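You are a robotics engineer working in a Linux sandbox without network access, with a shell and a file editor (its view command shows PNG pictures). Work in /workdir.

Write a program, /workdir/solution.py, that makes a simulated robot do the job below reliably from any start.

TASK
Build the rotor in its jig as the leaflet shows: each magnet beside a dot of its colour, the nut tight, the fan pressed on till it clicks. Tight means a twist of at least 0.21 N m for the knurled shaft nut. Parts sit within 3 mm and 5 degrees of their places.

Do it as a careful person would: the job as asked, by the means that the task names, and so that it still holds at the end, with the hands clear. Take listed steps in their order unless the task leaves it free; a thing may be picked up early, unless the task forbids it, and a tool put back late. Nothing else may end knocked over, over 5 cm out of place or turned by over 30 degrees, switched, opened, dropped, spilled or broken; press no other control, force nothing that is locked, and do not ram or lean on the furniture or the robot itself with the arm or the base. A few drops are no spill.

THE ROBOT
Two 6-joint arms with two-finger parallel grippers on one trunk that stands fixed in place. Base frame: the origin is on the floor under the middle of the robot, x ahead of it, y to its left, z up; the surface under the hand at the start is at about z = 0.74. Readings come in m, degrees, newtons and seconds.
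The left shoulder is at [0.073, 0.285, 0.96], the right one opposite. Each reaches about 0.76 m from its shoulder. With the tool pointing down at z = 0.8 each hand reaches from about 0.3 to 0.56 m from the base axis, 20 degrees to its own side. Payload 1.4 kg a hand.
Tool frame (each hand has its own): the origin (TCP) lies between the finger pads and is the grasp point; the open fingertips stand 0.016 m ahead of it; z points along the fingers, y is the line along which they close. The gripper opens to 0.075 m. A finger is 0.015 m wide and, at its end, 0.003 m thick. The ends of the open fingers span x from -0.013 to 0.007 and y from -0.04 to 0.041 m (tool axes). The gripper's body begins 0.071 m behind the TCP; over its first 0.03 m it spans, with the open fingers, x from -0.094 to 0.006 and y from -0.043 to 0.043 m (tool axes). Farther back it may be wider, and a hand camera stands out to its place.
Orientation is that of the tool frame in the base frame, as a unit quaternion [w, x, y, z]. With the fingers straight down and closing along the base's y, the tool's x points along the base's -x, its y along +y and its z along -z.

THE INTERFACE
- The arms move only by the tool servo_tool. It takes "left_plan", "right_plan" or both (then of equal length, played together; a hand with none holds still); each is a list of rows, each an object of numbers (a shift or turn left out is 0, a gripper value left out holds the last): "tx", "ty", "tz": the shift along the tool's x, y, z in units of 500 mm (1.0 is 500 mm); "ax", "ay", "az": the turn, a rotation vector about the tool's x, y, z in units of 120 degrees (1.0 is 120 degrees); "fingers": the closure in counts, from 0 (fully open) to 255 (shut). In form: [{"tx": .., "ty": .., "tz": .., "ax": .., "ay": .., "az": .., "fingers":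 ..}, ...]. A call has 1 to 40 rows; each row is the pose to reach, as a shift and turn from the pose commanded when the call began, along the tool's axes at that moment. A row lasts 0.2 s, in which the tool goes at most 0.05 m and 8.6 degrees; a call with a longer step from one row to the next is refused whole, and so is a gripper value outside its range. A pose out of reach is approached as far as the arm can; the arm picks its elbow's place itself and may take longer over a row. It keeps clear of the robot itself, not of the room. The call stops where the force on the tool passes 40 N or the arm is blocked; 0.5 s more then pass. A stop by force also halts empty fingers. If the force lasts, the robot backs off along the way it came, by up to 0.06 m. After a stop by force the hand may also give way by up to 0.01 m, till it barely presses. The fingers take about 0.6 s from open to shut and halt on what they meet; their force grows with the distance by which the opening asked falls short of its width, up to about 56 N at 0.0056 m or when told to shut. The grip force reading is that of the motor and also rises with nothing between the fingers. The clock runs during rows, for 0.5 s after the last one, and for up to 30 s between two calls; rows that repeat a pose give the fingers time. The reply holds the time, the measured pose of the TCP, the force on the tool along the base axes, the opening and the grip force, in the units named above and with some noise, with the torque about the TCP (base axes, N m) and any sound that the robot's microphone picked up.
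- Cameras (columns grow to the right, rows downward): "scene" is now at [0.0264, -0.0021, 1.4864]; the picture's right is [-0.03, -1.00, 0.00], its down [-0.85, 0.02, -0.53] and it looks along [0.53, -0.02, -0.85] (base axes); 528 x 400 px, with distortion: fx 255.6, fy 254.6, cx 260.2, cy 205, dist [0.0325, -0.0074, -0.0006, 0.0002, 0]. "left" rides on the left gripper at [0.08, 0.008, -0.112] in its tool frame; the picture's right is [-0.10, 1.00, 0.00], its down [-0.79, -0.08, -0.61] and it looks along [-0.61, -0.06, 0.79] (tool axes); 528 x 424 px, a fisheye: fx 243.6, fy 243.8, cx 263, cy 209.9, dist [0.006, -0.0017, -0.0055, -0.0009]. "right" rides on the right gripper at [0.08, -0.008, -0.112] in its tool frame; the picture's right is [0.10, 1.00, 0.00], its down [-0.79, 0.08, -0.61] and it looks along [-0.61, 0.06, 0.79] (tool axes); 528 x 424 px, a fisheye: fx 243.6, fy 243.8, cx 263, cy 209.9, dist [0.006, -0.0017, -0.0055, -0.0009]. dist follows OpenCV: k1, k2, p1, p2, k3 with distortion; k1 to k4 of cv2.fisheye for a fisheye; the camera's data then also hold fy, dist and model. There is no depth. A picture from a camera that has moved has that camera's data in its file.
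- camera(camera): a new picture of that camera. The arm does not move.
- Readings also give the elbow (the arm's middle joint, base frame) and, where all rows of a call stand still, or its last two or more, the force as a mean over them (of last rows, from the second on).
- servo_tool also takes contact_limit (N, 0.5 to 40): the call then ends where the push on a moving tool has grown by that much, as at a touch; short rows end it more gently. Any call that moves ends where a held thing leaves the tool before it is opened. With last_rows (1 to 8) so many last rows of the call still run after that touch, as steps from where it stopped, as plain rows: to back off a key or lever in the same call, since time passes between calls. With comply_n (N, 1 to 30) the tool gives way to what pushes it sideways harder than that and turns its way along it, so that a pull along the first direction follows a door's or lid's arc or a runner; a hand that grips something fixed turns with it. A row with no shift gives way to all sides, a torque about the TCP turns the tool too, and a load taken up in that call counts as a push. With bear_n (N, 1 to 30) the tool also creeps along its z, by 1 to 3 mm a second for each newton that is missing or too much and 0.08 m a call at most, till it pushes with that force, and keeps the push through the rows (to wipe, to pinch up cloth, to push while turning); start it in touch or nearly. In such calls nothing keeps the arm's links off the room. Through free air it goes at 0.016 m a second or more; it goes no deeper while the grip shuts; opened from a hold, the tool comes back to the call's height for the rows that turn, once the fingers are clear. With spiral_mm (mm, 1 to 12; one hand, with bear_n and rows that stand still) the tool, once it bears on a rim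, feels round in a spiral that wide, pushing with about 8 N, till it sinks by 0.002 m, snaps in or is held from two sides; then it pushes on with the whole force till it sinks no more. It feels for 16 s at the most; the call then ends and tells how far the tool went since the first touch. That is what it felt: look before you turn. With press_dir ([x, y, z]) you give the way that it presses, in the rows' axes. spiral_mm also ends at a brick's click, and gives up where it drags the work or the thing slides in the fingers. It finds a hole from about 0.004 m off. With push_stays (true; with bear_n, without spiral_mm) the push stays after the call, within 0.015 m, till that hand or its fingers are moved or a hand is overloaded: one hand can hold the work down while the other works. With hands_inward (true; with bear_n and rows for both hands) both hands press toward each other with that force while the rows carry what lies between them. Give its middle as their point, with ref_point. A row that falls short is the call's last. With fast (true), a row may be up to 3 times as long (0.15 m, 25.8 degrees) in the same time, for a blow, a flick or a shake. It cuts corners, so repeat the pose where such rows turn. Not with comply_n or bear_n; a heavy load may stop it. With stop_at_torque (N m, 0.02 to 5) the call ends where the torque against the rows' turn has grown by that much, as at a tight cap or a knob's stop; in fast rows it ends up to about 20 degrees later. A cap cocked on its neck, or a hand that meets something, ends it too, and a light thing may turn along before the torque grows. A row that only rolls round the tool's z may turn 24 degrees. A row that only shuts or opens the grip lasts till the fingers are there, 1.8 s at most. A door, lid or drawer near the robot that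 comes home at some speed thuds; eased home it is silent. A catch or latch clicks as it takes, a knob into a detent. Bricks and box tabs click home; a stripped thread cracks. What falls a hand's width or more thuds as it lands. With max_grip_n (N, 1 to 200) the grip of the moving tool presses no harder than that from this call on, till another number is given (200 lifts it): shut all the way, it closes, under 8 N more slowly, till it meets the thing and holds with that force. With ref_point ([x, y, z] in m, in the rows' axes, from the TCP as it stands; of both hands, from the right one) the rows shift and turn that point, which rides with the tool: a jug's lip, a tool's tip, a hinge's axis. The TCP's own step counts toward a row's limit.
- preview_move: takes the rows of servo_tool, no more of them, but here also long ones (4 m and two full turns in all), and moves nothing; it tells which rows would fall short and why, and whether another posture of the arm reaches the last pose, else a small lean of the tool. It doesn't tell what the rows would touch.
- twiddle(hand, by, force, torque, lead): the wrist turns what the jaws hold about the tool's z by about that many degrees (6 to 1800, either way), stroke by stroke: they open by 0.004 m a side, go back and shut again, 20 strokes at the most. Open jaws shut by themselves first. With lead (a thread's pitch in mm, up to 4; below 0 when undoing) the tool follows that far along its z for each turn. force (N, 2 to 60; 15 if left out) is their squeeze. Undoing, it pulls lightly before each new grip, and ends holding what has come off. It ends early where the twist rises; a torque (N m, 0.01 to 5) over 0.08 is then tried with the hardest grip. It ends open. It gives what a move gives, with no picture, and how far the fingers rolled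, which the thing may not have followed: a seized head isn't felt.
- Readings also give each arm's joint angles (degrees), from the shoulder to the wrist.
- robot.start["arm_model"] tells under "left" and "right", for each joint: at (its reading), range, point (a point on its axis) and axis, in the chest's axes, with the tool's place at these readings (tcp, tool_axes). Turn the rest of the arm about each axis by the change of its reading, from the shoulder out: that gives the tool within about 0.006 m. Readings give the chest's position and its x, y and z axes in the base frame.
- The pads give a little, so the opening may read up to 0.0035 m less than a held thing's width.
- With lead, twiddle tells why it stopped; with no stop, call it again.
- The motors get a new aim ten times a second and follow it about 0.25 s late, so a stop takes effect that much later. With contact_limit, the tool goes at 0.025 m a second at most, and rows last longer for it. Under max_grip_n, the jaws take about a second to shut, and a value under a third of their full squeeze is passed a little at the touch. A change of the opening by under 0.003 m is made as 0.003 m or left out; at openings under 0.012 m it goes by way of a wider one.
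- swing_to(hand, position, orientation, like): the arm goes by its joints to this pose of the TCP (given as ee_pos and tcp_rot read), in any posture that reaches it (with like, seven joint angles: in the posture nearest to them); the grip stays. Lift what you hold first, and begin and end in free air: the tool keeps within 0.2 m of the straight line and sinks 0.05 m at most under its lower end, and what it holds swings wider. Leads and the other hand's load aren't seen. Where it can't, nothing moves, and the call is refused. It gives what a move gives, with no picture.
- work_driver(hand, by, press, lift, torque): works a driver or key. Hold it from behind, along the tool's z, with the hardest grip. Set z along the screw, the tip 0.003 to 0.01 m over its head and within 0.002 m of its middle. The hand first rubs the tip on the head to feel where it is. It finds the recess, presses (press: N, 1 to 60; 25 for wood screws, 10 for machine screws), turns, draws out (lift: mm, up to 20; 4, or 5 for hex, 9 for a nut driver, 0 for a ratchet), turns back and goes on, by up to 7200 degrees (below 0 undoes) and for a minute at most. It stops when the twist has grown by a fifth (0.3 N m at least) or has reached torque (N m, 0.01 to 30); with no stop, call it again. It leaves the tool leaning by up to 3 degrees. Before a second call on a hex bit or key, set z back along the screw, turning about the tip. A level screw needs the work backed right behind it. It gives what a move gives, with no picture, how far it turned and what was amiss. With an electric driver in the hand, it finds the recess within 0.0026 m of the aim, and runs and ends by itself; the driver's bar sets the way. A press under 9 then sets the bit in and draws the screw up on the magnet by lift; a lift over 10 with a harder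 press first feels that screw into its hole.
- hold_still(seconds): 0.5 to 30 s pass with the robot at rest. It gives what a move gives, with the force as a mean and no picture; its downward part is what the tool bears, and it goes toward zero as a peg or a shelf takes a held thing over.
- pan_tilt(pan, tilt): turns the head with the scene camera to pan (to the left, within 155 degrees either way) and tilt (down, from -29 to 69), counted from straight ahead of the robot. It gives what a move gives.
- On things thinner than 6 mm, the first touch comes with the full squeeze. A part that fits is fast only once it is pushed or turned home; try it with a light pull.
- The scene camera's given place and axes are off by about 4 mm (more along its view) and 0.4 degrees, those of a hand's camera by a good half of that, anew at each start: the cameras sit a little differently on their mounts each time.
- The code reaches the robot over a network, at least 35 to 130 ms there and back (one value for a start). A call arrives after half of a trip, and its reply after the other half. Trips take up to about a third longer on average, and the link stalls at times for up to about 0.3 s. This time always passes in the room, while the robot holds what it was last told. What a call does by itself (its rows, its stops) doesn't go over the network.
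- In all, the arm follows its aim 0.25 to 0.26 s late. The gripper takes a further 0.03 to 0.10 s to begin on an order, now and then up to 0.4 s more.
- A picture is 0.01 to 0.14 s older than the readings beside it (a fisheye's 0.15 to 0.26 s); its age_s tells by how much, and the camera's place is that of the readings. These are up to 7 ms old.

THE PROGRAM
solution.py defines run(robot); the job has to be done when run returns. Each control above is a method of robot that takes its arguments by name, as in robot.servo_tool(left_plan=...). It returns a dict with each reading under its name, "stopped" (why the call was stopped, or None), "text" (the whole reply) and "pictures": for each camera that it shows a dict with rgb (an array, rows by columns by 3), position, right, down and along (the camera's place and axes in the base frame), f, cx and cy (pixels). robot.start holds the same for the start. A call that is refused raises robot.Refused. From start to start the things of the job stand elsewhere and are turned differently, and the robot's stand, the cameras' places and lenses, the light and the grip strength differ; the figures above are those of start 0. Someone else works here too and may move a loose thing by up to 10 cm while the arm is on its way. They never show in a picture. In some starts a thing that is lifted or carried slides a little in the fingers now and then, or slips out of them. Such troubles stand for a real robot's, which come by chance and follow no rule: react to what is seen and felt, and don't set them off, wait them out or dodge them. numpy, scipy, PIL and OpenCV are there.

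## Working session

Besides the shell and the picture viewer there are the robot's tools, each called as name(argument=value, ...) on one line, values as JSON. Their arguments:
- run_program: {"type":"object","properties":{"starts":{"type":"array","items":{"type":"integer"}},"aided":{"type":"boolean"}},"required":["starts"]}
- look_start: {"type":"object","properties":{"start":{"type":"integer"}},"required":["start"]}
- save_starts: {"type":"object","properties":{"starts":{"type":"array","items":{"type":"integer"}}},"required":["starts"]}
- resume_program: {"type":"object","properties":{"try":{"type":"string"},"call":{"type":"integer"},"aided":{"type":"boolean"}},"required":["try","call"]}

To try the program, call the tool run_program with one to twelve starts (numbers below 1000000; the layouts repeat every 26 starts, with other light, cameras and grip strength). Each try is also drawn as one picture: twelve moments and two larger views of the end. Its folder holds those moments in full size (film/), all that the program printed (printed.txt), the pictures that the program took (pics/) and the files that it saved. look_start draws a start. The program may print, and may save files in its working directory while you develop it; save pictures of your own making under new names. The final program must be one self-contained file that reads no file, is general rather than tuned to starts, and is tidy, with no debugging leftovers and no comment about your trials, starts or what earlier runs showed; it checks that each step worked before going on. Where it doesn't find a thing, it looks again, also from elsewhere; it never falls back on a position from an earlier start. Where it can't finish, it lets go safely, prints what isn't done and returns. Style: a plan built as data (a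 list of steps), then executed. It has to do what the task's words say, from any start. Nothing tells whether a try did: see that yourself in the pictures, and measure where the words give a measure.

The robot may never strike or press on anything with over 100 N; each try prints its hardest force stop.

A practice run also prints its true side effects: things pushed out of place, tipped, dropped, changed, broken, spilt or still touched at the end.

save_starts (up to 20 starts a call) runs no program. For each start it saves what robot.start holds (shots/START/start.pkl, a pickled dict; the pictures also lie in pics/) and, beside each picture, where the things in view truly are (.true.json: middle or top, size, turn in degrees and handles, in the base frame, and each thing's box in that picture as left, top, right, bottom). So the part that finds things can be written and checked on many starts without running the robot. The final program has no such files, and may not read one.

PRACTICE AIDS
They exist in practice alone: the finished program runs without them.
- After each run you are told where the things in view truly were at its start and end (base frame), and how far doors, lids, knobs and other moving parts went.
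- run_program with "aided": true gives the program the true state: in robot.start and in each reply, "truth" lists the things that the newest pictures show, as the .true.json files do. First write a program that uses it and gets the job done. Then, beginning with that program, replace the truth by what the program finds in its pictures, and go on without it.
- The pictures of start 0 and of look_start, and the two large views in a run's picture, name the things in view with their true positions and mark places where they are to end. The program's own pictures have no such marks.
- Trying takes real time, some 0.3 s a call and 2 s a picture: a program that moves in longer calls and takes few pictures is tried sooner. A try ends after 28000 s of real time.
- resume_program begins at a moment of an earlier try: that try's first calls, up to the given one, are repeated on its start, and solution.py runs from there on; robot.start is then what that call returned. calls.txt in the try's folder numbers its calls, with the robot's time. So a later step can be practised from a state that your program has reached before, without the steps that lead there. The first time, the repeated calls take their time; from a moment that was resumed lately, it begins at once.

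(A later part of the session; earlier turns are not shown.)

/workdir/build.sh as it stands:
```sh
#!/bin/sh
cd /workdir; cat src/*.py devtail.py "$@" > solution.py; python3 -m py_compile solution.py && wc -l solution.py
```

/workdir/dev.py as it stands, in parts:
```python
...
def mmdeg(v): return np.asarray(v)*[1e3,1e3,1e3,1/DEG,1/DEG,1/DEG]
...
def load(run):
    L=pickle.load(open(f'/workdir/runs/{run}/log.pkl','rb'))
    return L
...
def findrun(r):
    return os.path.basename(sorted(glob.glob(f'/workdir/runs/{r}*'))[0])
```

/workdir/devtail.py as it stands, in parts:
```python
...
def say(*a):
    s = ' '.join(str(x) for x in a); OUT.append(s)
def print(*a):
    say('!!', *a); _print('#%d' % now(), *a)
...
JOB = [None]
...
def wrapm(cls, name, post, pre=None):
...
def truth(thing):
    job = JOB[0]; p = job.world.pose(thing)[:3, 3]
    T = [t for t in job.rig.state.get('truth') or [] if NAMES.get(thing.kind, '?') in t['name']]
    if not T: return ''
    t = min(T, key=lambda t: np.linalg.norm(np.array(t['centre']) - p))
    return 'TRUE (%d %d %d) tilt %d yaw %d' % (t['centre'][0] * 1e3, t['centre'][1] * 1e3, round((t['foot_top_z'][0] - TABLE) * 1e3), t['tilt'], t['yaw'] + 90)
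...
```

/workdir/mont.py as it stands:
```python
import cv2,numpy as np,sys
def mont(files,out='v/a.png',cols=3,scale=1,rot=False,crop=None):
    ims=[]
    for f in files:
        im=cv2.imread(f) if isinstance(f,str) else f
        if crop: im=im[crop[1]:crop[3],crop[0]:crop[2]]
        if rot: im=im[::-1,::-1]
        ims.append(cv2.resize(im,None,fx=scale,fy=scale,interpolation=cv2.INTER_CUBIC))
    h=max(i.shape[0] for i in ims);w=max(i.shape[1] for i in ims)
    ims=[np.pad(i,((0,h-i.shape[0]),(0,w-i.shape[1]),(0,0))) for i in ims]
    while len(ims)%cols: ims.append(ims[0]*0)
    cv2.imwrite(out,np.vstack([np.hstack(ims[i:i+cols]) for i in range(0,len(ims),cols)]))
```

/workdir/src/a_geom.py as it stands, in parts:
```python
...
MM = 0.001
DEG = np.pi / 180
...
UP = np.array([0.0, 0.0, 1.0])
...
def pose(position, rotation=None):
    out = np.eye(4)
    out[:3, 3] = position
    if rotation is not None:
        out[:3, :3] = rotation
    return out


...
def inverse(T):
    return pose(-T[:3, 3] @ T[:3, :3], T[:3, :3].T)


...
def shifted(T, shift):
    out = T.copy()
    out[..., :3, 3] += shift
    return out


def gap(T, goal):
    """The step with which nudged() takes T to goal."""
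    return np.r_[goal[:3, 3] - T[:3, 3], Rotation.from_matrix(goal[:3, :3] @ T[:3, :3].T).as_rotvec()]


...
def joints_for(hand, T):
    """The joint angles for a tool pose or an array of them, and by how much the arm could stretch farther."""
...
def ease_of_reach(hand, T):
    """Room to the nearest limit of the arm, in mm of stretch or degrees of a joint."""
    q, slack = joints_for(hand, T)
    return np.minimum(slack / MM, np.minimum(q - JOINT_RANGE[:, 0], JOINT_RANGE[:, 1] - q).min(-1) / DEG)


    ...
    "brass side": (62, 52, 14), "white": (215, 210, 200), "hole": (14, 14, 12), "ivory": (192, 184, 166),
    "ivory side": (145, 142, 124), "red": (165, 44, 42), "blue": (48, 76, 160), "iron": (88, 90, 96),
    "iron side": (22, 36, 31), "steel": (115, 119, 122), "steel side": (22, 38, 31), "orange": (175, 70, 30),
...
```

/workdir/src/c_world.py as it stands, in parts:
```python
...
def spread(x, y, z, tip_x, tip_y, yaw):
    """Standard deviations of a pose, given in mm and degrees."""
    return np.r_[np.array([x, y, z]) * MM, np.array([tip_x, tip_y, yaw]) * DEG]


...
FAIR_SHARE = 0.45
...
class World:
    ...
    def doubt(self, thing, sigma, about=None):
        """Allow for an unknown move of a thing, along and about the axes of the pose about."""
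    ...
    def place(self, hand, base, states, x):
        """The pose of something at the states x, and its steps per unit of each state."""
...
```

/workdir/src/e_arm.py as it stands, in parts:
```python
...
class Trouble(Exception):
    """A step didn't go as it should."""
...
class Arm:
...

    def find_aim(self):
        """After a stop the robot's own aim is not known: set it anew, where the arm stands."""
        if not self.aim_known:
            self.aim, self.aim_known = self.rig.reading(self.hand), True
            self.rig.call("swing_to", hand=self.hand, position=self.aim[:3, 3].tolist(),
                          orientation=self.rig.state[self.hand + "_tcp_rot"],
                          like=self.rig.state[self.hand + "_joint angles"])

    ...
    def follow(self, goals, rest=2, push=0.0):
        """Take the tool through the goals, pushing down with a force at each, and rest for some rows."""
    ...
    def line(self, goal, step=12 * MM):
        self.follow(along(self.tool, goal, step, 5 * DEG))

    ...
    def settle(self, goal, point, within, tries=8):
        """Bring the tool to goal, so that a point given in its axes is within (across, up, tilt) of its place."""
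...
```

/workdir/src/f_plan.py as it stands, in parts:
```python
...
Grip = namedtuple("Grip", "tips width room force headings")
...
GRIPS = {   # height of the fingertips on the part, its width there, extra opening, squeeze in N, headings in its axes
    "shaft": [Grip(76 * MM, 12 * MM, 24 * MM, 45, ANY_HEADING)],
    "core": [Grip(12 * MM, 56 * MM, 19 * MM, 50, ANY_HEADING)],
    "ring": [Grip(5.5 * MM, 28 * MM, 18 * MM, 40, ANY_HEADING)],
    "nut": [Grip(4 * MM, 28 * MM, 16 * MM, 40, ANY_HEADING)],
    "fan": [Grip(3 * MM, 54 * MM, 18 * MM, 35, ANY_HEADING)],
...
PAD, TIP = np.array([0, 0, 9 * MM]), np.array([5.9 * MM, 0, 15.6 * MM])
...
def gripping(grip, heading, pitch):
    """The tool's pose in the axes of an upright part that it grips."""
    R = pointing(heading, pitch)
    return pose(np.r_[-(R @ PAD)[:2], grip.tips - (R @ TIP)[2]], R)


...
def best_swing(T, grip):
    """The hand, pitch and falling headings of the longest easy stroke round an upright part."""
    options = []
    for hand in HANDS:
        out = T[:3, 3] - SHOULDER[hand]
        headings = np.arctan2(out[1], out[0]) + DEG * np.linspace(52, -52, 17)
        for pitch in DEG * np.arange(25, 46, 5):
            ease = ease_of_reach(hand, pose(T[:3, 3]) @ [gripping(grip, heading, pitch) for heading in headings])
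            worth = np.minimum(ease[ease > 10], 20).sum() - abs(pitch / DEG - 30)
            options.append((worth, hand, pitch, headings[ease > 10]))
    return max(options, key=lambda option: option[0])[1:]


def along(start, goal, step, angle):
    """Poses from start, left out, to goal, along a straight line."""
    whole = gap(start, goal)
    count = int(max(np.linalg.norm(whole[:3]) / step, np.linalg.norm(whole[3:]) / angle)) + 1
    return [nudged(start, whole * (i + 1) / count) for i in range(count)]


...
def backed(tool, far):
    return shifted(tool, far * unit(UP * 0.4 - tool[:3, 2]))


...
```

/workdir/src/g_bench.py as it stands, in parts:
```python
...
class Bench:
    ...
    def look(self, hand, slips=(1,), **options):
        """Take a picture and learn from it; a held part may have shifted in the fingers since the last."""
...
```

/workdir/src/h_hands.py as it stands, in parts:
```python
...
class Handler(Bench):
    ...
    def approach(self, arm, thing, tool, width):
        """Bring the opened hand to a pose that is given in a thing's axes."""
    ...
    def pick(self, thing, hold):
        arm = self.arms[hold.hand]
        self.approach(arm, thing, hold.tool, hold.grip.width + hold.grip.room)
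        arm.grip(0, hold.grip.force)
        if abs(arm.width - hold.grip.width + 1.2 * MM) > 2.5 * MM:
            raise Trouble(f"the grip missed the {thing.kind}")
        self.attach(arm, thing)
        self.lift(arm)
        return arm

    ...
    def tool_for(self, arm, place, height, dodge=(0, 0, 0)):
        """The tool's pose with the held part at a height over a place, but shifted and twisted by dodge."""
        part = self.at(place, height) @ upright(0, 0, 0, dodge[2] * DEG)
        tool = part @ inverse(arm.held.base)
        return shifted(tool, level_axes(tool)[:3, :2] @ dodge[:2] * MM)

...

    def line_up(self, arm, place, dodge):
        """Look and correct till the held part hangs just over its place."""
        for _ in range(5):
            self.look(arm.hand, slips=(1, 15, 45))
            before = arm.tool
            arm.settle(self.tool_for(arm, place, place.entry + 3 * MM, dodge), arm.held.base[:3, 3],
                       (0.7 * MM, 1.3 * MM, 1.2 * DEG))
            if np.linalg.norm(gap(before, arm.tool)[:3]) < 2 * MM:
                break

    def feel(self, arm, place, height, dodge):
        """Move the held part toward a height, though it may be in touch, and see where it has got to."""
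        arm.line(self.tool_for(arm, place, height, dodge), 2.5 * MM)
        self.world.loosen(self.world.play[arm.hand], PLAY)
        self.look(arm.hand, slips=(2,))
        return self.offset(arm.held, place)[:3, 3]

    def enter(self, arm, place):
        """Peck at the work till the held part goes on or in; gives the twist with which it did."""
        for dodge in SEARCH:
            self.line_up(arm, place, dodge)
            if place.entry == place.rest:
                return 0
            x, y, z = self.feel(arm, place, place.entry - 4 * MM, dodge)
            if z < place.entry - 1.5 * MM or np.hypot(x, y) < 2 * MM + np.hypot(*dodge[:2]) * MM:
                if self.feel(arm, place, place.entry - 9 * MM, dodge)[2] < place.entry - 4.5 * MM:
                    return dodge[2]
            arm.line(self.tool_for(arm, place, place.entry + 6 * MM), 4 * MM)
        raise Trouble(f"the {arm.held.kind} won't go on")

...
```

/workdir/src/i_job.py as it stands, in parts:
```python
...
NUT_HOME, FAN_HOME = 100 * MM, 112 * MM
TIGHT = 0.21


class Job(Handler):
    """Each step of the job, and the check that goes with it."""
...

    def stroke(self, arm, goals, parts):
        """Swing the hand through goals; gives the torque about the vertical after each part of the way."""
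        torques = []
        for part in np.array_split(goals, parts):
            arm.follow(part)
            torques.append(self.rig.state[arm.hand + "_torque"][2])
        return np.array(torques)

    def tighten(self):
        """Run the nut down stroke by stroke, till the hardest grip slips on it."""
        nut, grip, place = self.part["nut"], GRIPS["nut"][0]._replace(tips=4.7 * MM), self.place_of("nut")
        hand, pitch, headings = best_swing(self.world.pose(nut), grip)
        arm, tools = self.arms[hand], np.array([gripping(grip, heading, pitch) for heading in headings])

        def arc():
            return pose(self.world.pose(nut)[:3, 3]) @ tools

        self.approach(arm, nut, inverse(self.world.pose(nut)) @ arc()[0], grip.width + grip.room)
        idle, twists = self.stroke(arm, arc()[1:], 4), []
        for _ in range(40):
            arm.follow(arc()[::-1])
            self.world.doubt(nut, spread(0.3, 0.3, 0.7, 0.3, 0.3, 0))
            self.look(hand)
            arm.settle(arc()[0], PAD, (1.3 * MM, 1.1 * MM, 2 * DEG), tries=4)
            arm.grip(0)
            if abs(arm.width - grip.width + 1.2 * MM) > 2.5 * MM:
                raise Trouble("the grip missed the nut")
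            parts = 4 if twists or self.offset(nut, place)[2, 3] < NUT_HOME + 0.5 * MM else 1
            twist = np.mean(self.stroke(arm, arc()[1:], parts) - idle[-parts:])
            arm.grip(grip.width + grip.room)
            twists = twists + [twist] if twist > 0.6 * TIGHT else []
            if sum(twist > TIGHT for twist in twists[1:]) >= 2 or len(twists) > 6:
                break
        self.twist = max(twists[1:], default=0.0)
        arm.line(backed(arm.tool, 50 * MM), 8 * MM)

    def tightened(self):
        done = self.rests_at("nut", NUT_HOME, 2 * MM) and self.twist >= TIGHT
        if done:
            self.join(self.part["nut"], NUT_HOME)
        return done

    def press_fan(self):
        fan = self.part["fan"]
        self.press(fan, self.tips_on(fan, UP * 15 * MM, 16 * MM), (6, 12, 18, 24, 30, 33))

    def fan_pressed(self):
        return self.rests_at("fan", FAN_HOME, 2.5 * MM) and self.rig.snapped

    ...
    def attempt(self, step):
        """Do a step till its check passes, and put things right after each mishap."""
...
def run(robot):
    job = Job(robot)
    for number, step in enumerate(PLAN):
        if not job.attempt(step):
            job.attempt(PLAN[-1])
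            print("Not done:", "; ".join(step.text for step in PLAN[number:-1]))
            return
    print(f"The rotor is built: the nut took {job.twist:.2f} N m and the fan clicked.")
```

```bash
cd /workdir && cp -r src src_031 && python3 - <<'E'
import re
def sub(f,a,b):
    s=open(f).read(); assert s.count(a)==1,(f,a,s.count(a)); open(f,'w').write(s.replace(a,b))
sub('src/f_plan.py','Grip(76 * MM, 12 * MM','Grip(80 * MM, 12 * MM')
sub('src/a_geom.py','"blue": (48, 76, 160)','"blue": (46, 66, 140)')
sub('src/e_arm.py','''    def find_aim(self):''','''    def shut_on(self, grip, what):
        self.grip(0, grip.force)
        if not -3.5 * MM < self.width - grip.width < 0.4 * MM:
            raise Trouble(f"the grip missed the {what}")

    def find_aim(self):''')
sub('src/h_hands.py','''        arm.grip(0, hold.grip.force)
        if abs(arm.width - hold.grip.width + 1.2 * MM) > 2.5 * MM:
            raise Trouble(f"the grip missed the {thing.kind}")
''','''        arm.shut_on(hold.grip, thing.kind)
''')
s=open('src/h_hands.py').read()
a=s.index('    def line_up');b=s.index('    def feel')
s=s[:a]+'''    def line_up(self, arm, place, dodge):
        """Look and correct till the held part hangs just over its place; tells whether it was seen there."""
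        for _ in range(6):
            seen = self.look(arm.hand, slips=(1, 15, 45)).get(arm.held, 0) > FAIR_SHARE
            goal = self.tool_for(arm, place, place.entry + 4 * MM, dodge)
            before, crooked = arm.tool, np.linalg.norm(gap(arm.tool, goal)[3:]) > 4 * DEG
            if crooked:
                arm.follow([shifted(before, UP * 6 * MM)] + along(before, shifted(goal, UP * 8 * MM), 5 * MM, 3 * DEG))
                continue
            arm.settle(goal, arm.held.base[:3, 3], (0.7 * MM, 1.3 * MM, 1.2 * DEG))
            if np.linalg.norm(gap(before, arm.tool)[:3]) < 2 * MM:
                return seen
        return False

'''+s[b:]
open('src/h_hands.py','w').write(s)
sub('src/h_hands.py','''            self.line_up(arm, place, dodge)
            if place.entry == place.rest:
                return 0
''','''            seen = self.line_up(arm, place, dodge)
            if place.entry == place.rest:
                return 0
            if not seen:
                continue
''')
s=open('src/i_job.py').read()
a=s.index('    def stroke');b=s.index('    def tightened')
s=s[:a]+'''    def tighten(self):
        """Run the nut down stroke by stroke till it is tight; then turn the rotor back to the middle of its play."""
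        nut, grip = self.part["nut"], GRIPS["nut"][0]._replace(tips=4.7 * MM, force=200)
        hand, pitch, first, last = best_swing(self.world.pose(nut), grip)
        arm, stations = self.arms[hand], np.linspace(first, last, 7)

        def tool(heading):
            return pose(self.world.pose(nut)[:3, 3]) @ gripping(grip, heading, pitch)

        def swing(start, end):
            arm.follow([tool(heading) for heading in np.linspace(start, end, int(abs(end - start) / (6.5 * DEG)) + 2)[1:]])
            return self.rig.state[hand + "_torque"][2]

        def shut(heading):
            self.world.doubt(nut, spread(0.3, 0.3, 0.7, 0.3, 0.3, 0))
            self.look(hand)
            arm.settle(tool(heading), PAD, (1.3 * MM, 1.1 * MM, 2 * DEG), tries=4)
            arm.shut_on(grip, "nut")

        self.approach(arm, nut, inverse(self.world.pose(nut)) @ tool(first), grip.width + grip.room)
        legs = [(start, end, swing(start, end)) for start, end in zip(stations, stations[1:])]
        end, twists, tight = last, [], False
        for _ in range(45):
            swing(end, first)
            shut(first)
            for count, (start, end, friction) in enumerate(legs):
                twist = swing(start, end) - friction
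                twists = twists + [twist] if twist > 0.6 * TIGHT else []
                tight = len(twists) > 1 and twist > 1.55 * TIGHT or len(twists) > 7
                if tight or min(len(twists), count + 1) > 2:
                    break
            arm.grip(grip.width + grip.room)
            if tight:
                swing(end, end + WIND_UP)
                shut(end + WIND_UP)
                swing(end + WIND_UP, end + 2 * WIND_UP)
                arm.grip(grip.width + grip.room)
                self.twist = max(twists)
                break
        arm.line(backed(arm.tool, 50 * MM), 8 * MM)

'''+s[b:]
s=s.replace("TIGHT = 0.21\n","TIGHT = 0.21\nWIND_UP = 8 * DEG   # by which the shaft turns along in the jig's socket\n")
open('src/i_job.py','w').write(s)
sub('src/f_plan.py','''"""The hand, pitch and falling headings of the longest easy stroke round an upright part."""''','''"""The hand, pitch, and first and last heading of the longest easy clockwise stroke round an upright part."""''')
sub('src/f_plan.py','''            options.append((worth, hand, pitch, headings[ease > 10]))
    return max(options, key=lambda option: option[0])[1:]''','''            options.append((worth, hand, pitch, headings[ease > 10]))
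    _, hand, pitch, headings = max(options, key=lambda option: option[0])
    return hand, pitch, headings[0], headings[-1]''')
s=open('devtail.py').read()
s=re.sub(r"wrapm\(Job, 'stroke'.*\n","""def _tw(s, r, n, goals, **k):
    job = JOB[0]
    if job and job.tightening and s.width < 30 * MM: say('   leg M %.2f w %.1f' % (s.rig.state[s.hand + '_torque'][2], s.width * 1e3), truth(job.part['nut'])[5:], yaw_true('collared'))
def yaw_true(name): return [t['yaw'] + 90 for t in JOB[0].rig.state.get('truth') or [] if name in t['name']]
wrapm(Arm, 'follow', lambda s, r, n, goals, *a, **k: _tw(s, r, n, goals))
Job.tightening = False
""",s)
s=s.replace("        if not job.attempt(step):","        job.tightening = number == 11\n        if not job.attempt(step):")
open('devtail.py','w').write(s)
E
echo "RESUME=('031_start0','step11',11)" > x1.py; ./build.sh x1.py
```

```text
1784 solution.py
```

resume_program(try="031_start0", call=452, aided=true)

```text
start 0: the program ran to its end; ended at 1083 s after 310 calls; force stops 0; side effects: none; picture: runs/032_start0/film.png
truly, at the start (base frame, m): collared shaft middle [0.423, 0.203, 0.797], turned -64.0 degrees; slotted core middle [0.344, 0.042, 0.756], turned -101.0 degrees; brass end ring middle [0.614, -0.154, 0.747], turned -115.0 degrees; red magnet middle [0.402, -0.17, 0.761], turned -71.0 degrees; blue magnet middle [0.417, -0.215, 0.761], turned -71.0 degrees; red magnet middle [0.432, -0.259, 0.761], turned -71.0 degrees; blue magnet middle [0.447, -0.155, 0.761], turned -71.0 degrees; red magnet middle [0.462, -0.199, 0.761], turned -71.0 degrees; blue magnet middle [0.477, -0.244, 0.761], turned -71.0 degrees; knurled shaft nut middle [0.589, -0.225, 0.746], turned 67.0 degrees; cooling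 fan middle [0.665, -0.308, 0.747], turned -167.0 degrees; magnet holder middle [0.439, -0.207, 0.747], turned -71.0 degrees; shaft holder middle [0.605, 0.04, 0.754], turned -90.0 degrees
truly, at the end (base frame, m): collared shaft middle [0.535, -0.1, 0.814], turned -91.0 degrees; slotted core middle [0.535, -0.1, 0.811], turned -91.0 degrees; brass end ring middle [0.535, -0.1, 0.833], turned -132.0 degrees; red magnet middle [0.546, -0.082, 0.811], turned -31.0 degrees; blue magnet middle [0.525, -0.082, 0.811], turned 29.0 degrees; red magnet middle [0.545, -0.118, 0.811], turned 29.0 degrees; red magnet middle [0.514, -0.1, 0.811], turned -91.0 degrees; blue magnet middle [0.524, -0.118, 0.811], turned -31.0 degrees; cooling fan middle [0.535, -0.1, 0.862], turned -168.0 degrees; magnet holder middle [0.442, -0.206, 0.747], turned -74.0 degrees
#762 done, twist 0.33 t 1083.4
```

```bash
cd /workdir; tail -95 runs/032_start0/trace.txt | cut -c1-170
```

```text
 #646 servo_tool r 200 F [-2.5, -1.7, -0.4] M [0.03, -0.02, 0.02] w 43.7 g 0.0 []
 #648 look r [-0.1  0.4  0. ] ho100 ji64 st100 nu67 ro49
 #650 settle 2 [-0.1 -0.1 -0.6] bias [ 1.2 -0.4  0.4]
 #651 servo_tool r 200 F [3.4, 0.5, 3.4] M [-0.07, 0.15, 0.01] w 26.5 g 56.4 []
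   leg M 0.07 w 26.5 (536 -100 101) tilt 0 yaw 225 [-8.0]
   leg M 0.03 w 26.5 (536 -100 101) tilt 0 yaw 208 [-8.0]
   leg M 0.09 w 26.5 (536 -100 101) tilt 0 yaw 191 [-8.0]
   leg M 0.08 w 26.5 (535 -100 101) tilt 0 yaw 173 [-7.0]
   leg M 0.07 w 26.5 (535 -100 101) tilt 0 yaw 156 [-7.0]
   leg M 0.03 w 26.5 (535 -100 101) tilt 0 yaw 139 [-7.0]
 #658 servo_tool r 200 F [-0.5, -0.7, -0.6] M [0.01, 0.02, 0.01] w 44.5 g 0.0 []
 #660 look r [-0.1  0.4  0. ] ho100 ji58 st100 nu65 ro52
 #661 settle 1 [-0.4 -0.5  1. ] bias [ 1.1 -0.5  0.7]
 #662 servo_tool r 200 F [-1.3, -0.2, 0.9] M [-0.05, -0.1, -0.03] w 26.5 g 55.9 []
   leg M 0.04 w 26.5 (535 -101 101) tilt 0 yaw 122 [-7.0]
   leg M 0.06 w 26.5 (535 -101 101) tilt 0 yaw 105 [-7.0]
   leg M 0.01 w 26.5 (535 -100 101) tilt 0 yaw 88 [-7.0]
   leg M 0.04 w 26.5 (535 -100 101) tilt 0 yaw 70 [-7.0]
   leg M 0.08 w 26.5 (535 -100 101) tilt 0 yaw 53 [-8.0]
   leg M 0.05 w 26.5 (535 -100 101) tilt 0 yaw 36 [-7.0]
 #669 servo_tool r 200 F [-1.3, 0.0, 0.2] M [0.02, 0.0, 0.02] w 43.7 g 0.1 []
 #671 look r [-0.1  0.1 -0. ] ho100 ji61 st96 nu86 ro56
 #671 settle 0 [ 0.7 -0.7  0.6] bias [ 1.1 -0.5  0.7]
 #672 servo_tool r 200 F [-0.7, -0.4, 1.9] M [0.02, 0.04, 0.02] w 26.5 g 56.2 []
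   leg M 0.06 w 26.5 (535 -100 101) tilt 0 yaw 19 [-7.0]
   leg M 0.09 w 26.5 (536 -100 100) tilt 0 yaw 2 [-7.0]
   leg M 0.07 w 26.5 (536 -100 100) tilt 0 yaw -16 [-7.0]
   leg M 0.09 w 26.5 (535 -100 100) tilt 0 yaw -33 [-7.0]
   leg M 0.02 w 26.5 (535 -100 100) tilt 0 yaw -50 [-7.0]
   leg M 0.06 w 26.5 (535 -100 100) tilt 0 yaw -68 [-7.0]
 #679 servo_tool r 200 F [1.0, -0.4, 1.0] M [-0.01, 0.04, 0.03] w 43.7 g 0.0 []
 #681 look r [-0.1  0.1 -0. ] ho100 ji59 st96 nu88 ro53
 #682 settle 1 [ 0.2 -0.1  0.9] bias [ 1.2 -0.6  1. ]
 #683 servo_tool r 200 F [2.9, 1.3, 5.0] M [-0.02, 0.16, 0.01] w 26.5 g 56.3 []
   leg M 0.06 w 26.5 (535 -100 100) tilt 0 yaw -85 [-7.0]
   leg M 0.09 w 26.5 (535 -100 100) tilt 0 yaw 258 [-7.0]
   leg M 0.04 w 26.5 (535 -100 100) tilt 0 yaw 240 [-7.0]
   leg M 0.09 w 26.5 (535 -100 100) tilt 0 yaw 223 [-8.0]
   leg M 0.06 w 26.5 (535 -100 100) tilt 0 yaw 206 [-8.0]
   leg M 0.24 w 26.5 (535 -100 100) tilt 0 yaw 190 [-10.0]
 #690 servo_tool r 200 F [-1.9, -1.4, 0.5] M [0.06, -0.02, 0.03] w 43.7 g 0.0 []
 #692 look r [-0.3  0.2  0.1] ho100 ji62 st96 nu85 ro52
 #696 settle 4 [3.2 0.4 2.7] bias [ 2.3 -0.4  2.3]
 #697 servo_tool r 200 F [-0.4, 0.4, 0.2] M [0.08, -0.08, 0.07] w 26.5 g 55.9 []
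   leg M 0.40 w 26.5 (535 -100 100) tilt 0 yaw 176 [-14.0]
 #699 servo_tool r 200 F [0.7, -0.5, -1.5] M [0.0, -0.01, 0.04] w 43.7 g 0.0 []
 #701 look r [ 0.   0.2 -0.1] ho100 ji68 st100 nu89 ro56
 #701 settle 0 [-1.  -0.8 -0.6] bias [ 2.3 -0.4  2.3]
 #702 servo_tool r 200 F [-3.0, -0.7, 2.7] M [-0.02, -0.16, 0.03] w 26.5 g 55.7 []
   leg M -0.09 w 26.5 (536 -100 100) tilt 0 yaw 188 [-1.0]
 #704 servo_tool r 200 F [0.3, 0.8, 0.0] M [-0.02, -0.01, -0.06] w 43.7 g 0.1 []
 #706 servo_tool r 200 F [0.8, 0.7, -0.7] M [-0.05, 0.0, -0.03] w 74.9 g 0.1 []
 #708 look r [-0.2 -1.  -0.8] ho100 ji76 st100 fa100 nu75 ro62
rests nut True (-0.2 0.1 99.9) tilt -0.2,0.0 yaw -0.0 TRUE (535 -100 100) tilt 0 yaw 189
==== step 12 set the fan on call 708 t 1009.7 real 17:33:52
 #710 look r [0.9 0.5 1. ] ho97 ji70 st100 fa100 ro62
located fan (665.4 -316.3 0.3) tilt -0.2,0.2 yaw -0.1 TRUE (665 -308 0) tilt 0 yaw -77 
way fan 0.9 right cost 0.9 w54 pitch 38 direct
 #711 servo_tool r 200 F [1.2, 0.2, 0.1] M [-0.01, 0.02, 0.03] w 71.8 g 0.0 []
 #713 look r [-0.2  0.8 -0.7] ji100 fa94
 #715 look r [0.5 1.  0.6] fa98
 #718 settle 3 [-0.5 -0.9 -0.3] bias [ 0.7 -0.9  1.1]
 #719 look r [-0.2 -0.3 -0.4] fa96
 #720 servo_tool r 35 F [-0.2, 0.5, -0.3] M [0.04, 0.0, 0.0] w 53.0 g 34.1 []
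attached fan (664.6 -316.7 0.3) tilt -0.2,0.2 yaw -0.1 TRUE (665 -307 0) tilt 0 yaw -77
 #725 look r [-0.4  1.3  0. ] ho100 ji71 st95 fa84 ro62 held fan [-0.1  0.2 -0.1 -0.   0.   0.1]
 #733 settle 8 [-1.  -0.5 -1.1] bias [ 0.7 -1.   1.5]
 #734 look r [-0.1 -0.1 -0.2] ho100 ji71 st93 fa85 ro55 held fan [-0.   0.  -0.   0.   0.1  0. ]
 #735 settle 1 [0.6 0.4 1. ] bias [ 0.8 -0.8  1.8]
 #736 look r [-0.1  0.  -0.3] ho100 ji73 st93 fa85 ro59 held fan [-0.  0.  0. -0.  0.  0.]
 #736 settle 0 [ 0.6 -0.2  1.3] bias [ 0.8 -0.8  1.8]
 #738 look r [ 0.4 -0.3  0.8] ho100 ji74 st95 fa91 ro57 held fan [ 0.  0. -0.  0.  0. -0.]
   feel 125.5 (0, 0, 0) -> [  0.4   0.1 125.9] F [0.6, 0.2, 1.5] TRUE (535 -101 126) tilt 1 yaw -78
 #740 look r [ 0.3 -1.2 -0.3] ho100 ji75 st93 fa88 ro62 held fan [ 0.1 -0.  -0.  -0.  -0.1 -0. ]
   feel 120.5 (0, 0, 0) -> [  0.8   0.  119.8] F [0.7, -0.6, 0.7] TRUE (535 -101 120) tilt 1 yaw -78
 #742 servo_tool r 200 F [-0.3, -0.3, 0.2] M [-0.01, 0.0, 0.01] w 71.8 g 0.0 []
 #745 look r [-0.1  0.4  0.4] ho100 ji73 st95 fa62 ro63
rests fan True (-0.1 -0.3 114.8) tilt 0.1,-0.3 yaw 0.0 TRUE (535 -100 115) tilt 0 yaw -78
==== step 13 press the fan home call 745 t 1054.6 real 17:34:42
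 #746 servo_tool r 200 F [0.3, 0.4, 0.3] M [0.0, -0.03, 0.0] w 15.6 g 0.0 []
 #748 look r [-0.4 -0.1 -0.9] ji77 st83 fa72 ro48
 #750 look r [ 1.1 -1.6  0.6] ji77 fa82 ro57
 #751 settle 1 [0.2 0.6 0.5] bias [ 0.6 -0.4  1.4]
 #752 look r [ 0.4 -0.8 -0.1] ji74 fa73 ro52
 #753 bear 6.0 F [1.2, -0.4, 6.5] tip [ 536.1 -108.5  130.1]
 #754 bear 12.0 F [-0.1, -0.9, 8.8] tip [ 534.6 -110.2  128.4]
 #755 bear 18.0 F [-0.9, -1.7, 14.7] tip [ 533.1 -111.7  126.2]
 #756 servo_tool r  F [1.7, -0.3, 19.7] M [0.04, -0.06, 0.02] w 15.6 g 0.7 ['heard: snap']
 #756 bear 24.0 F [1.7, -0.3, 19.7] tip [ 530.8 -114.3  121.9]
 #757 bear 0.0 F [-3.2, -0.4, 3.5] tip [ 537.7 -110.7  128.8]
 #759 servo_tool r 200 F [-0.2, 0.3, -1.7] M [0.01, -0.01, -0.04] w 74.9 g 0.0 []
 #761 look r [ 0.1 -0.4  0.5] ho100 ji75 st91 fa70 ro58
rests fan True (-0.0 -0.1 113.8) tilt 0.0,-0.3 yaw 0.0 TRUE (535 -100 114) tilt 0 yaw -78
==== step 14 take the hands clear call 761 t 1078.3 real 17:35:18
!! done, twist 0.33 t 1083.4
```

View /workdir/runs/032_start0/film.png

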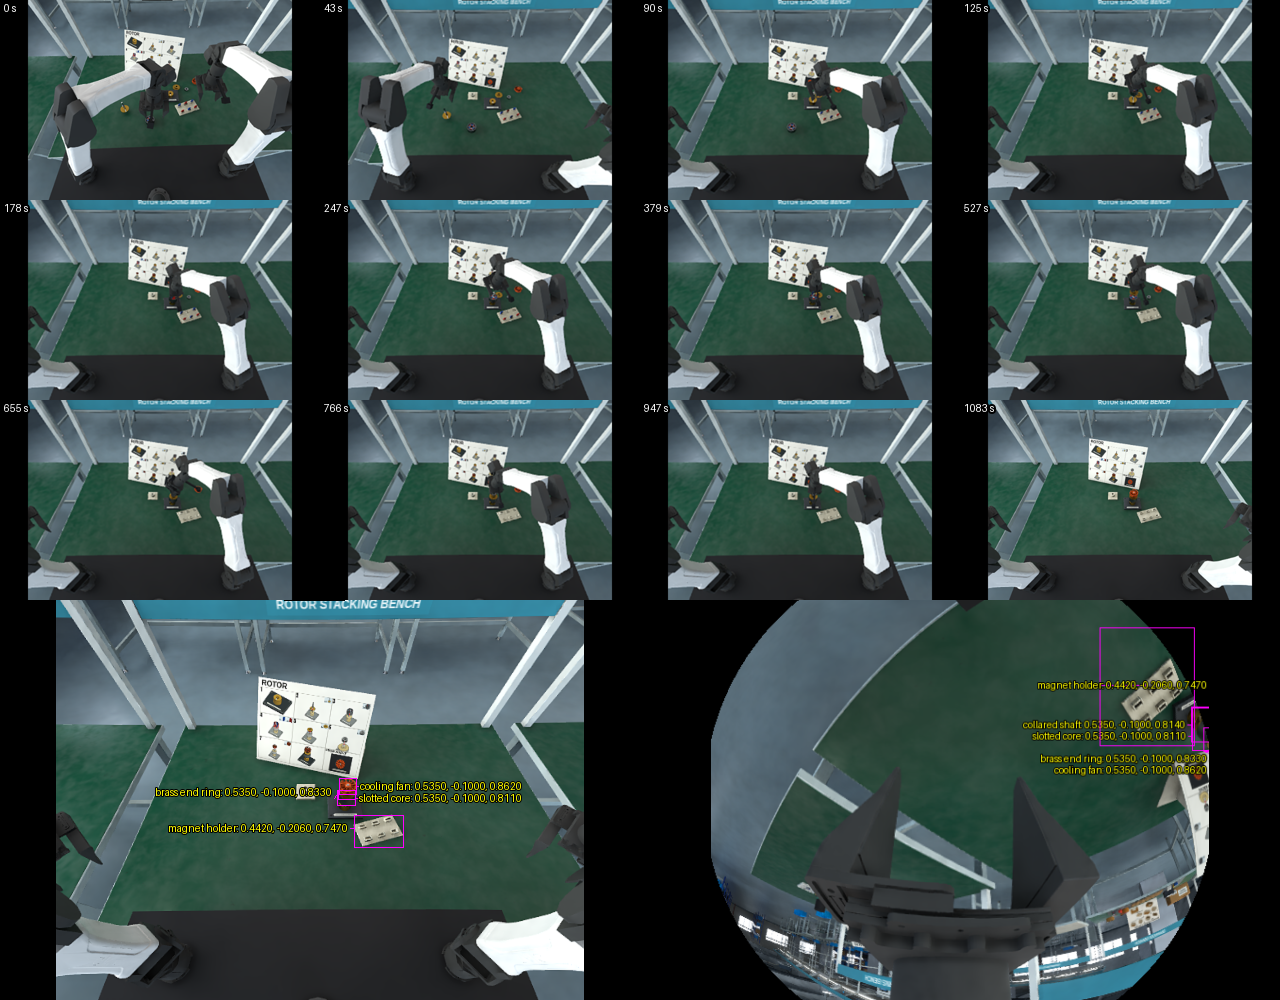

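```bash
cd /workdir && grep -l "snap" runs/*/printed.txt runs/*/calls.txt 2>/dev/null; for f in $(grep -l "snap" runs/*/printed.txt); do grep -n -B12 -A14 "snap" $f | cut -c1-230; done | head -90; python3 - <<'E'
from dev import *
for e in load('032_start0'):
    if e[0]=='call' and e[1]>=744 and e[4].get('truth'): print(e[1],[(t['name'][-5:],t['centre'],t['foot_top_z'],t['tilt'],t['yaw']) for t in e[4]['truth'] if 'fan' in t['name'] or 'coll' in t['name']])
E
cat start0/pics/000_scene.true.json 2>/dev/null | head -c 1500; ls start0/pics
```

```text
runs/029_start9/printed.txt
23-   TRUTH cooling fan [0.537, 0.001, 0.877] yaw 44.0 tilt 1 [0.869, 0.885]
24-push 6 F [-6.0, -2.6, 23.9] M [-0.13, 0.14, 0.01] 0.0528
25- #629 look right 0.1s [ 1.89  1.41  4.22  0.4  -0.57  0.  ] ji70 st58 fa83 co48 held fan [ 0.02  0.02 -0.01 -0.03  0.03  0.  ]
26-(4.5 2.6 127.6) tilt 0.2,-0.2 yaw -10.1
27-   TRUTH collared shaft [0.536, 0.0, 0.814] yaw -97.0 tilt 1 [0.756, 0.872]
28-   TRUTH cooling fan [0.537, 0.002, 0.877] yaw 44.0 tilt 1 [0.869, 0.885]
29-push 9 F [-3.4, -1.3, 27.5] M [0.15, -0.1, -0.05] 0.0528
30- #631 look right 0.1s [0. 0. 0. 0. 0. 0.] ji11 st0 fa17 co4 held fan [0. 0. 0. 0. 0. 0.]
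31- #631 look right 0.1s [-0. -0.  0. -0.  0.  0.] ji9 st0 fa69 co5 held fan [-0.75  0.27  3.39 -7.81 11.86  0.71]
32-(1.2 3.2 114.9) tilt 12.8,8.2 yaw -9.1
33-   TRUTH collared shaft [0.536, 0.001, 0.814] yaw -96.0 tilt 2 [0.756, 0.872]
34-   TRUTH cooling fan [0.538, 0.003, 0.873] yaw 43.0 tilt 15 [0.859, 0.888]
35: #632 send r {} t 881.6 F [-0.3, 0.7, 24.4] M [-0.03, 0.01, 0.02] w 52.8 g 42.6 None ['heard: snap']
36-push 12 F [-0.3, 0.7, 24.4] M [-0.03, 0.01, 0.02] 0.0528
37- #633 look right 0.2s [0. 0. 0. 0. 0. 0.] ji9 st0 fa1 co7 held fan [0. 0. 0. 0. 0. 0.]
38- #633 look right 0.2s [0. 0. 0. 0. 0. 0.] ji10 st0 fa6 co8 held fan [0. 0. 0. 0. 0. 0.]
39-(-2.9 -1.6 82.2) tilt 2.1,1.3 yaw -10.0
40-   TRUTH collared shaft [0.535, 0.0, 0.814] yaw -94.0 tilt 0 [0.757, 0.871]
41-   TRUTH cooling fan [0.535, 0.0, 0.86] yaw 41.0 tilt 0 [0.852, 0.868]
42- #634 send r {} t 883.9 F [-10.4, -6.5, 14.5] M [0.06, -0.13, 0.07] w 51.9 g 38.3 stopped in row 4 (right hand): the force on the tool passed its limit at 51 N (the readings are from after the stop); the commanded pose is now t
43-push 15 F [-10.4, -6.5, 14.5] M [0.06, -0.13, 0.07] 0.0519
44- #635 look right 0.2s [ 0.64  0.04  1.85  0.16 -0.23 -0.01] ji80 st59 fa0 co34 held fan [-0.02 -0.01  0.01 -0.01  0.02 -0.01]
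45- #635 look right 0.1s [-0.05 -0.05  0.1   0.01 -0.03  0.01] ji81 st68 fa0 co33 held fan [-0.01 -0.01  0.01 -0.    0.   -0.  ]
46-(10.2 8.5 89.0) tilt -2.2,-2.1 yaw -10.0
47-   TRUTH collared shaft [0.536, 0.001, 0.814] yaw -93.0 tilt 2 [0.756, 0.872]
48-   TRUTH cooling fan [0.537, 0.002, 0.86] yaw 42.0 tilt 2 [0.852, 0.869]
49-Traceback (most recent call last):
744 [('shaft', [0.535, -0.1, 0.814], [0.757, 0.871], 0, -91.0), ('g fan', [0.535, -0.1, 0.863], [0.855, 0.87], 0, -168.0)]
745 [('shaft', [0.535, -0.1, 0.814], [0.757, 0.871], 0, -91.0), ('g fan', [0.535, -0.1, 0.863], [0.855, 0.87], 0, -168.0)]
746 [('shaft', [0.535, -0.1, 0.814], [0.757, 0.871], 0, -91.0), ('g fan', [0.535, -0.1, 0.863], [0.855, 0.87], 0, -168.0)]
747 [('shaft', [0.535, -0.1, 0.814], [0.757, 0.871], 0, -91.0), ('g fan', [0.535, -0.1, 0.863], [0.855, 0.87], 0, -168.0)]
748 [('shaft', [0.535, -0.1, 0.814], [0.757, 0.871], 0, -91.0), ('g fan', [0.535, -0.1, 0.863], [0.855, 0.87], 0, -168.0)]
749 [('shaft', [0.535, -0.1, 0.814], [0.757, 0.871], 0, -91.0), ('g fan', [0.535, -0.1, 0.863], [0.855, 0.87], 0, -168.0)]
750 [('shaft', [0.535, -0.1, 0.814], [0.757, 0.871], 0, -91.0), ('g fan', [0.535, -0.1, 0.863], [0.855, 0.87], 0, -168.0)]
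751 [('shaft', [0.535, -0.1, 0.814], [0.757, 0.871], 0, -91.0), ('g fan', [0.535, -0.1, 0.863], [0.855, 0.87], 0, -168.0)]
752 [('shaft', [0.535, -0.1, 0.814], [0.757, 0.871], 0, -91.0), ('g fan', [0.535, -0.1, 0.863], [0.855, 0.87], 0, -168.0)]
753 [('shaft', [0.535, -0.1, 0.814], [0.757, 0.871], 0, -91.0), ('g fan', [0.535, -0.099, 0.863], [0.855, 0.87], 0, -168.0)]
754 [('shaft', [0.535, -0.1, 0.814], [0.757, 0.871], 0, -91.0), ('g fan', [0.534, -0.1, 0.863], [0.855, 0.87], 0, -168.0)]
755 [('shaft', [0.535, -0.1, 0.814], [0.757, 0.871], 0, -91.0), ('g fan', [0.534, -0.1, 0.863], [0.855, 0.87], 0, -168.0)]
756 [('shaft', [0.534, -0.1, 0.814], [0.757, 0.871], 1, -91.0), ('g fan', [0.534, -0.101, 0.862], [0.854, 0.869], 1, -168.0)]
757 [('shaft', [0.536, -0.1, 0.814], [0.757, 0.871], 1, -91.0), ('g fan', [0.536, -0.1, 0.862], [0.854, 0.869], 1, -168.0)]
758 [('shaft', [0.535, -0.1, 0.814], [0.757, 0.871], 0, -91.0), ('g fan', [0.535, -0.1, 0.862], [0.854, 0.869], 0, -168.0)]
759 [('shaft', [0.535, -0.1, 0.814], [0.757, 0.871], 0, -91.0), ('g fan', [0.535, -0.1, 0.862], [0.854, 0.869], 0, -168.0)]
760 [('shaft', [0.535, -0.1, 0.814], [0.757, 0.871], 0, -91.0), ('g fan', [0.535, -0.1, 0.862], [0.854, 0.869], 0, -168.0)]
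761 [('shaft', [0.535, -0.1, 0.814], [0.757, 0.871], 0, -91.0), ('g fan', [0.535, -0.1, 0.862], [0.854, 0.869], 0, -168.0)]
762 [('shaft', [0.535, -0.1, 0.814], [0.757, 0.871], 0, -91.0), ('g fan', [0.535, -0.1, 0.862], [0.854, 0.869], 0, -168.0)]
000_left.json
000_left.png
000_right.json
000_right.png
000_scene.json
000_scene.png
```

View /workdir/start0/pics/000_scene.png

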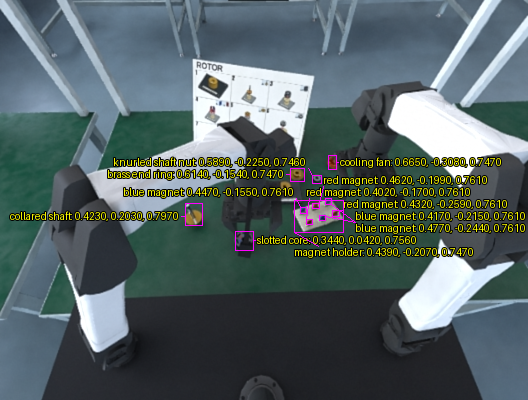

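```bash
cd /workdir && cat > t25.py <<'E'
from dev import *
run=findrun(sys.argv[1]);a,b=int(sys.argv[2]),int(sys.argv[3])
for e in load(run):
    if e[0]=='aim' and a<=e[1]<=b:
        qa,qr=joints_for(e[2],e[3])[0]/DEG,joints_for(e[2],e[4])[0]/DEG
        print(e[1],'read',(e[4][:3,3]*1e3).round(1),'aim-read',mmdeg(gap(e[4],e[3])).round(1),'q',qr.round(2),'dq',(qa-qr).round(2),'ease %.0f'%ease_of_reach(e[2],e[3]))
E
python3 t25.py 032_start0 680 698; python3 t25.py 032_start0 723 737; grep settle runs/032_start0/trace.txt | cut -c1-80 | head -30
```

```text
680 read [ 535.4 -102.1  863.2] aim-read [-0.2 -1.   0.1  0.1  0.6  0.8] q [ 17.86  46.68  67.06  47.43  63.39 -54.21] dq [-0.25  0.76 -1.47  1.71 -0.62 -1.01] ease 39
682 read [ 535.9 -102.5  863.1] aim-read [ 0.3 -2.4 -0.6 -0.3  0.1  0.3] q [ 17.84  47.17  66.11  48.32  63.48 -54.53] dq [-0.2   0.28 -0.49  0.7   0.1  -0.64] ease 39
683 read [ 535.7 -101.8  863.4] aim-read [ 0.5 -3.1 -0.9 -0.3  0.2  0.2] q [ 17.92  47.16  66.05  48.38  63.47 -54.61] dq [-0.28  0.29 -0.44  0.65  0.11 -0.55] ease 39
684 read [ 534.5 -100.7  864. ] aim-read [ 3.3 -2.3  3.1 -0.4 -0.7 -0.8] q [ 19.01  42.31  75.31  36.86  69.5  -36.26] dq [-0.1  -0.22 -0.28 -0.13  0.89  0.4 ] ease 51
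685 read [ 533.8 -100.5  864. ] aim-read [ 2.8 -1.6  3.1 -0.3 -0.6 -1.1] q [ 20.52  39.61  80.47  30.05  77.91 -19.07] dq [-0.02 -0.21 -0.26 -0.1   0.95  0.66] ease 58
686 read [532.8 -99.7 863.3] aim-read [ 2.8 -1.2  3.6  0.  -0.5 -0.8] q [22.42 38.66 82.37 27.56 87.77 -2.16] dq [-0.12 -0.14 -0.45  0.11  0.5   0.48] ease 60
687 read [531.9 -99.  862. ] aim-read [-0.2 -2.  -0.3 -0.6  0.6 -0.9] q [24.11 39.42 81.07 29.43 96.97 14.39] dq [-0.    0.48 -1.01  1.38  0.75  0.65] ease 57
688 read [531.5 -97.6 861.5] aim-read [-0.3 -2.  -0.3 -0.4  0.4 -0.9] q [ 25.79  42.17  75.7   36.38 105.78  31.78] dq [-0.08  0.36 -0.69  1.04  0.49  0.66] ease 51
689 read [531.  -95.8 860.9] aim-read [ 0.  -2.6 -0.3 -0.4  0.1 -1.6] q [ 27.01  46.8   66.78  47.41 112.23  49.5 ] dq [-0.08  0.42 -0.75  1.16  0.8   1.49] ease 39
690 read [531.  -96.2 860.8] aim-read [ 0.  -2.2 -0.2 -0.4  0.3 -0.7] q [ 27.05  46.89  66.65  47.7  112.65  50.5 ] dq [-0.13  0.34 -0.62  0.86  0.38  0.49] ease 39
691 read [ 535.6 -101.6  863.3] aim-read [-0.3 -1.2 -0.2  0.1  0.2  0.8] q [ 17.87  47.11  66.24  48.12  63.27 -54.18] dq [-0.24  0.33 -0.6   0.9  -0.51 -1.03] ease 39
693 read [ 535.4 -102.9  862.1] aim-read [ 4.1 -1.2  3.9 -0.1 -1.   0.2] q [ 17.77  47.11  66.46  48.1   63.32 -54.66] dq [-0.16 -0.1  -0.61  0.02  0.27 -0.52] ease 40
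694 read [ 535.3 -102.5  861.9] aim-read [ 1.7 -1.4  2.1 -0.3 -0.  -0.1] q [ 17.82  47.11  66.52  47.99  63.36 -54.44] dq [-0.13  0.26 -1.    0.83  0.23 -0.12] ease 39
695 read [ 538.2 -102.6  864.8] aim-read [-0.5 -1.9 -0.3 -0.4  0.2  0.4] q [ 17.72  47.15  65.86  48.1   63.39 -54.5 ] dq [-0.11  0.22 -0.47  0.84  0.15 -0.68] ease 39
696 read [ 533.4 -103.   860.8] aim-read [ 2.9 -0.6  4.9  0.  -0.6  0.3] q [ 17.84  47.05  66.8   48.19  63.36 -54.62] dq [-0.13  0.   -1.06  0.72 -0.   -0.57] ease 39
697 read [ 535.9 -103.3  861.2] aim-read [ 0.4 -0.3  4.5  0.4  0.   0.1] q [ 17.87  47.2   66.42  48.08  63.78 -55.  ] dq [-0.17 -0.16 -0.69  0.83 -0.42 -0.18] ease 39
698 read [ 534.1 -102.7  861.6] aim-read [ 5.2 -0.1  6.4  0.5 -0.7 -2.6] q [ 18.98  42.64  75.06  37.57  69.59 -38.43] dq [-0.09 -0.46 -0.33 -0.85  0.83  2.5 ] ease 51
723 read [527.  -98.6 907.4] aim-read [ 5.1 -0.2  7.3  0.3 -1.1 -1.1] q [ 26.27  31.76  85.23  27.92 104.04  19.51] dq [-0.08 -0.09 -1.07  0.18  0.76  0.67] ease 60
724 read [528.  -98.7 897.6] aim-read [ 3.5 -0.   1.1  0.2 -0.2 -0.4] q [ 26.35  32.37  86.71  25.66 104.63  20.11] dq [-0.2   0.46 -0.87  0.18 -0.    0.22] ease 62
726 read [ 529.2 -100.3  889.5] aim-read [ 2.4  1.   1.1  0.7 -0.1 -0. ] q [ 25.9   33.03  87.45  24.38 103.94  20.25] dq [-0.23  0.22 -0.51 -0.05 -0.6   0.19] ease 64
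727 read [ 529.4 -100.5  890.8] aim-read [1.2 0.2 4.2 0.3 0.  0.2] q [ 25.83  32.93  87.32  24.58 103.83  20.33] dq [-0.18 -0.1  -0.81  0.79 -0.46 -0.1 ] ease 63
728 read [ 529.4 -100.5  890.4] aim-read [ 1.5 -0.4  2.   0.   0.3  0.3] q [ 25.86  32.99  87.31  24.56 103.92  20.22] dq [-0.23  0.24 -0.94  0.82 -0.44 -0.39] ease 63
729 read [ 530.  -100.5  890.9] aim-read [1.3 0.3 2.6 0.4 0.2 0.1] q [ 25.79  33.04  87.12  24.66 103.81  20.3 ] dq [-0.19  0.14 -0.89  0.79 -0.48  0.03] ease 63
730 read [532.4 -99.2 894.8] aim-read [-0.2 -1.4  2.1  0.   0.4  0.3] q [ 25.86  32.95  86.62  24.63 103.97  20.24] dq [-0.25 -0.11 -0.47  0.81 -0.46 -0.38] ease 63
731 read [531.7 -99.4 892.9] aim-read [-1.7 -1.4 -1.5  0.1  0.8  0.1] q [ 25.82  33.15  86.59  24.8  103.82  20.29] dq [-0.24  0.08 -0.11  0.7  -0.56 -0.  ] ease 63
732 read [532.  -99.5 893.8] aim-read [ 0.7 -1.   2.6  0.3 -0.1  0.4] q [ 25.85  33.11  86.48  24.89 103.97  20.26] dq [-0.28 -0.36  0.08 -0.07 -0.58 -0.41] ease 63
733 read [531.9 -99.7 893.6] aim-read [ 0.6 -0.3  2.4  0.4 -0.1  0.4] q [ 25.79  33.04  86.64  24.74 103.84  20.24] dq [-0.25 -0.31  0.03 -0.07 -0.65 -0.32] ease 63
735 read [ 530.6 -100.6  891.7] aim-read [-0.5 -0.9  2.9  0.2  0.1 -0.1] q [ 25.65  33.08  86.83  24.9  103.49  20.27] dq [-0.14 -0.31 -0.24  0.63 -0.21  0.1 ] ease 62
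737 read [530.5 -99.7 884.6] aim-read [ 2.6 -1.6  0.1 -0.  -0.2 -0.4] q [ 25.8   33.46  88.02  23.11 103.66  20.33] dq [-0.23  0.27 -0.38 -0.04  0.2   0.12] ease 65
 #459 settle 2 [-0.1 -0.  -0.8] bias [ 1.3 -0.1  0.5]
 #469 settle 1 [0.3 0.  0.1] bias [ 1.4 -0.1  0.5]
 #481 settle 2 [-0.   0.5  1.1] bias [ 1.3 -0.1  0.4]
 #491 settle 0 [ 0.7 -0.8 -0.7] bias [ 1.3 -0.1  0.4]
 #501 settle 0 [-0.1 -0.5 -0.1] bias [ 1.3 -0.1  0.4]
 #511 settle 0 [ 0.7 -0.6 -0.5] bias [ 1.3 -0.1  0.4]
 #522 settle 1 [-0.3  0.2 -0.2] bias [ 1.2 -0.   0.3]
 #533 settle 1 [-0.5 -0.7 -1.1] bias [ 1.1 -0.2  0. ]
 #543 settle 0 [-0.1 -1.1 -0.3] bias [ 1.1 -0.2  0. ]
 #553 settle 0 [ 0.2 -0.3 -0.1] bias [ 1.1 -0.2  0. ]
 #563 settle 0 [ 0.  -1.  -0.3] bias [ 1.1 -0.2  0. ]
 #573 settle 0 [ 0.1 -1.   0.6] bias [ 1.1 -0.2  0. ]
 #583 settle 0 [-0.2 -1.2  0.3] bias [ 1.1 -0.2  0. ]
 #595 settle 2 [-0.3 -0.3  0.7] bias [ 1.2 -0.1  1. ]
 #605 settle 0 [ 0.2 -1.1 -0.1] bias [ 1.2 -0.1  1. ]
 #616 settle 1 [ 0.8 -0.1 -1.1] bias [ 1.5 -0.2  0.7]
 #627 settle 1 [-0.2 -0.3  0.2] bias [ 1.4 -0.3  0.7]
 #638 settle 1 [-0.1  0.1  1.1] bias [ 1.4 -0.2  1.1]
 #650 settle 2 [-0.1 -0.1 -0.6] bias [ 1.2 -0.4  0.4]
 #661 settle 1 [-0.4 -0.5  1. ] bias [ 1.1 -0.5  0.7]
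 #671 settle 0 [ 0.7 -0.7  0.6] bias [ 1.1 -0.5  0.7]
 #682 settle 1 [ 0.2 -0.1  0.9] bias [ 1.2 -0.6  1. ]
 #696 settle 4 [3.2 0.4 2.7] bias [ 2.3 -0.4  2.3]
 #701 settle 0 [-1.  -0.8 -0.6] bias [ 2.3 -0.4  2.3]
 #718 settle 3 [-0.5 -0.9 -0.3] bias [ 0.7 -0.9  1.1]
 #733 settle 8 [-1.  -0.5 -1.1] bias [ 0.7 -1.   1.5]
 #735 settle 1 [0.6 0.4 1. ] bias [ 0.8 -0.8  1.8]
 #736 settle 0 [ 0.6 -0.2  1.3] bias [ 0.8 -0.8  1.8]
 #751 settle 1 [0.2 0.6 0.5] bias [ 0.6 -0.4  1.4]
```

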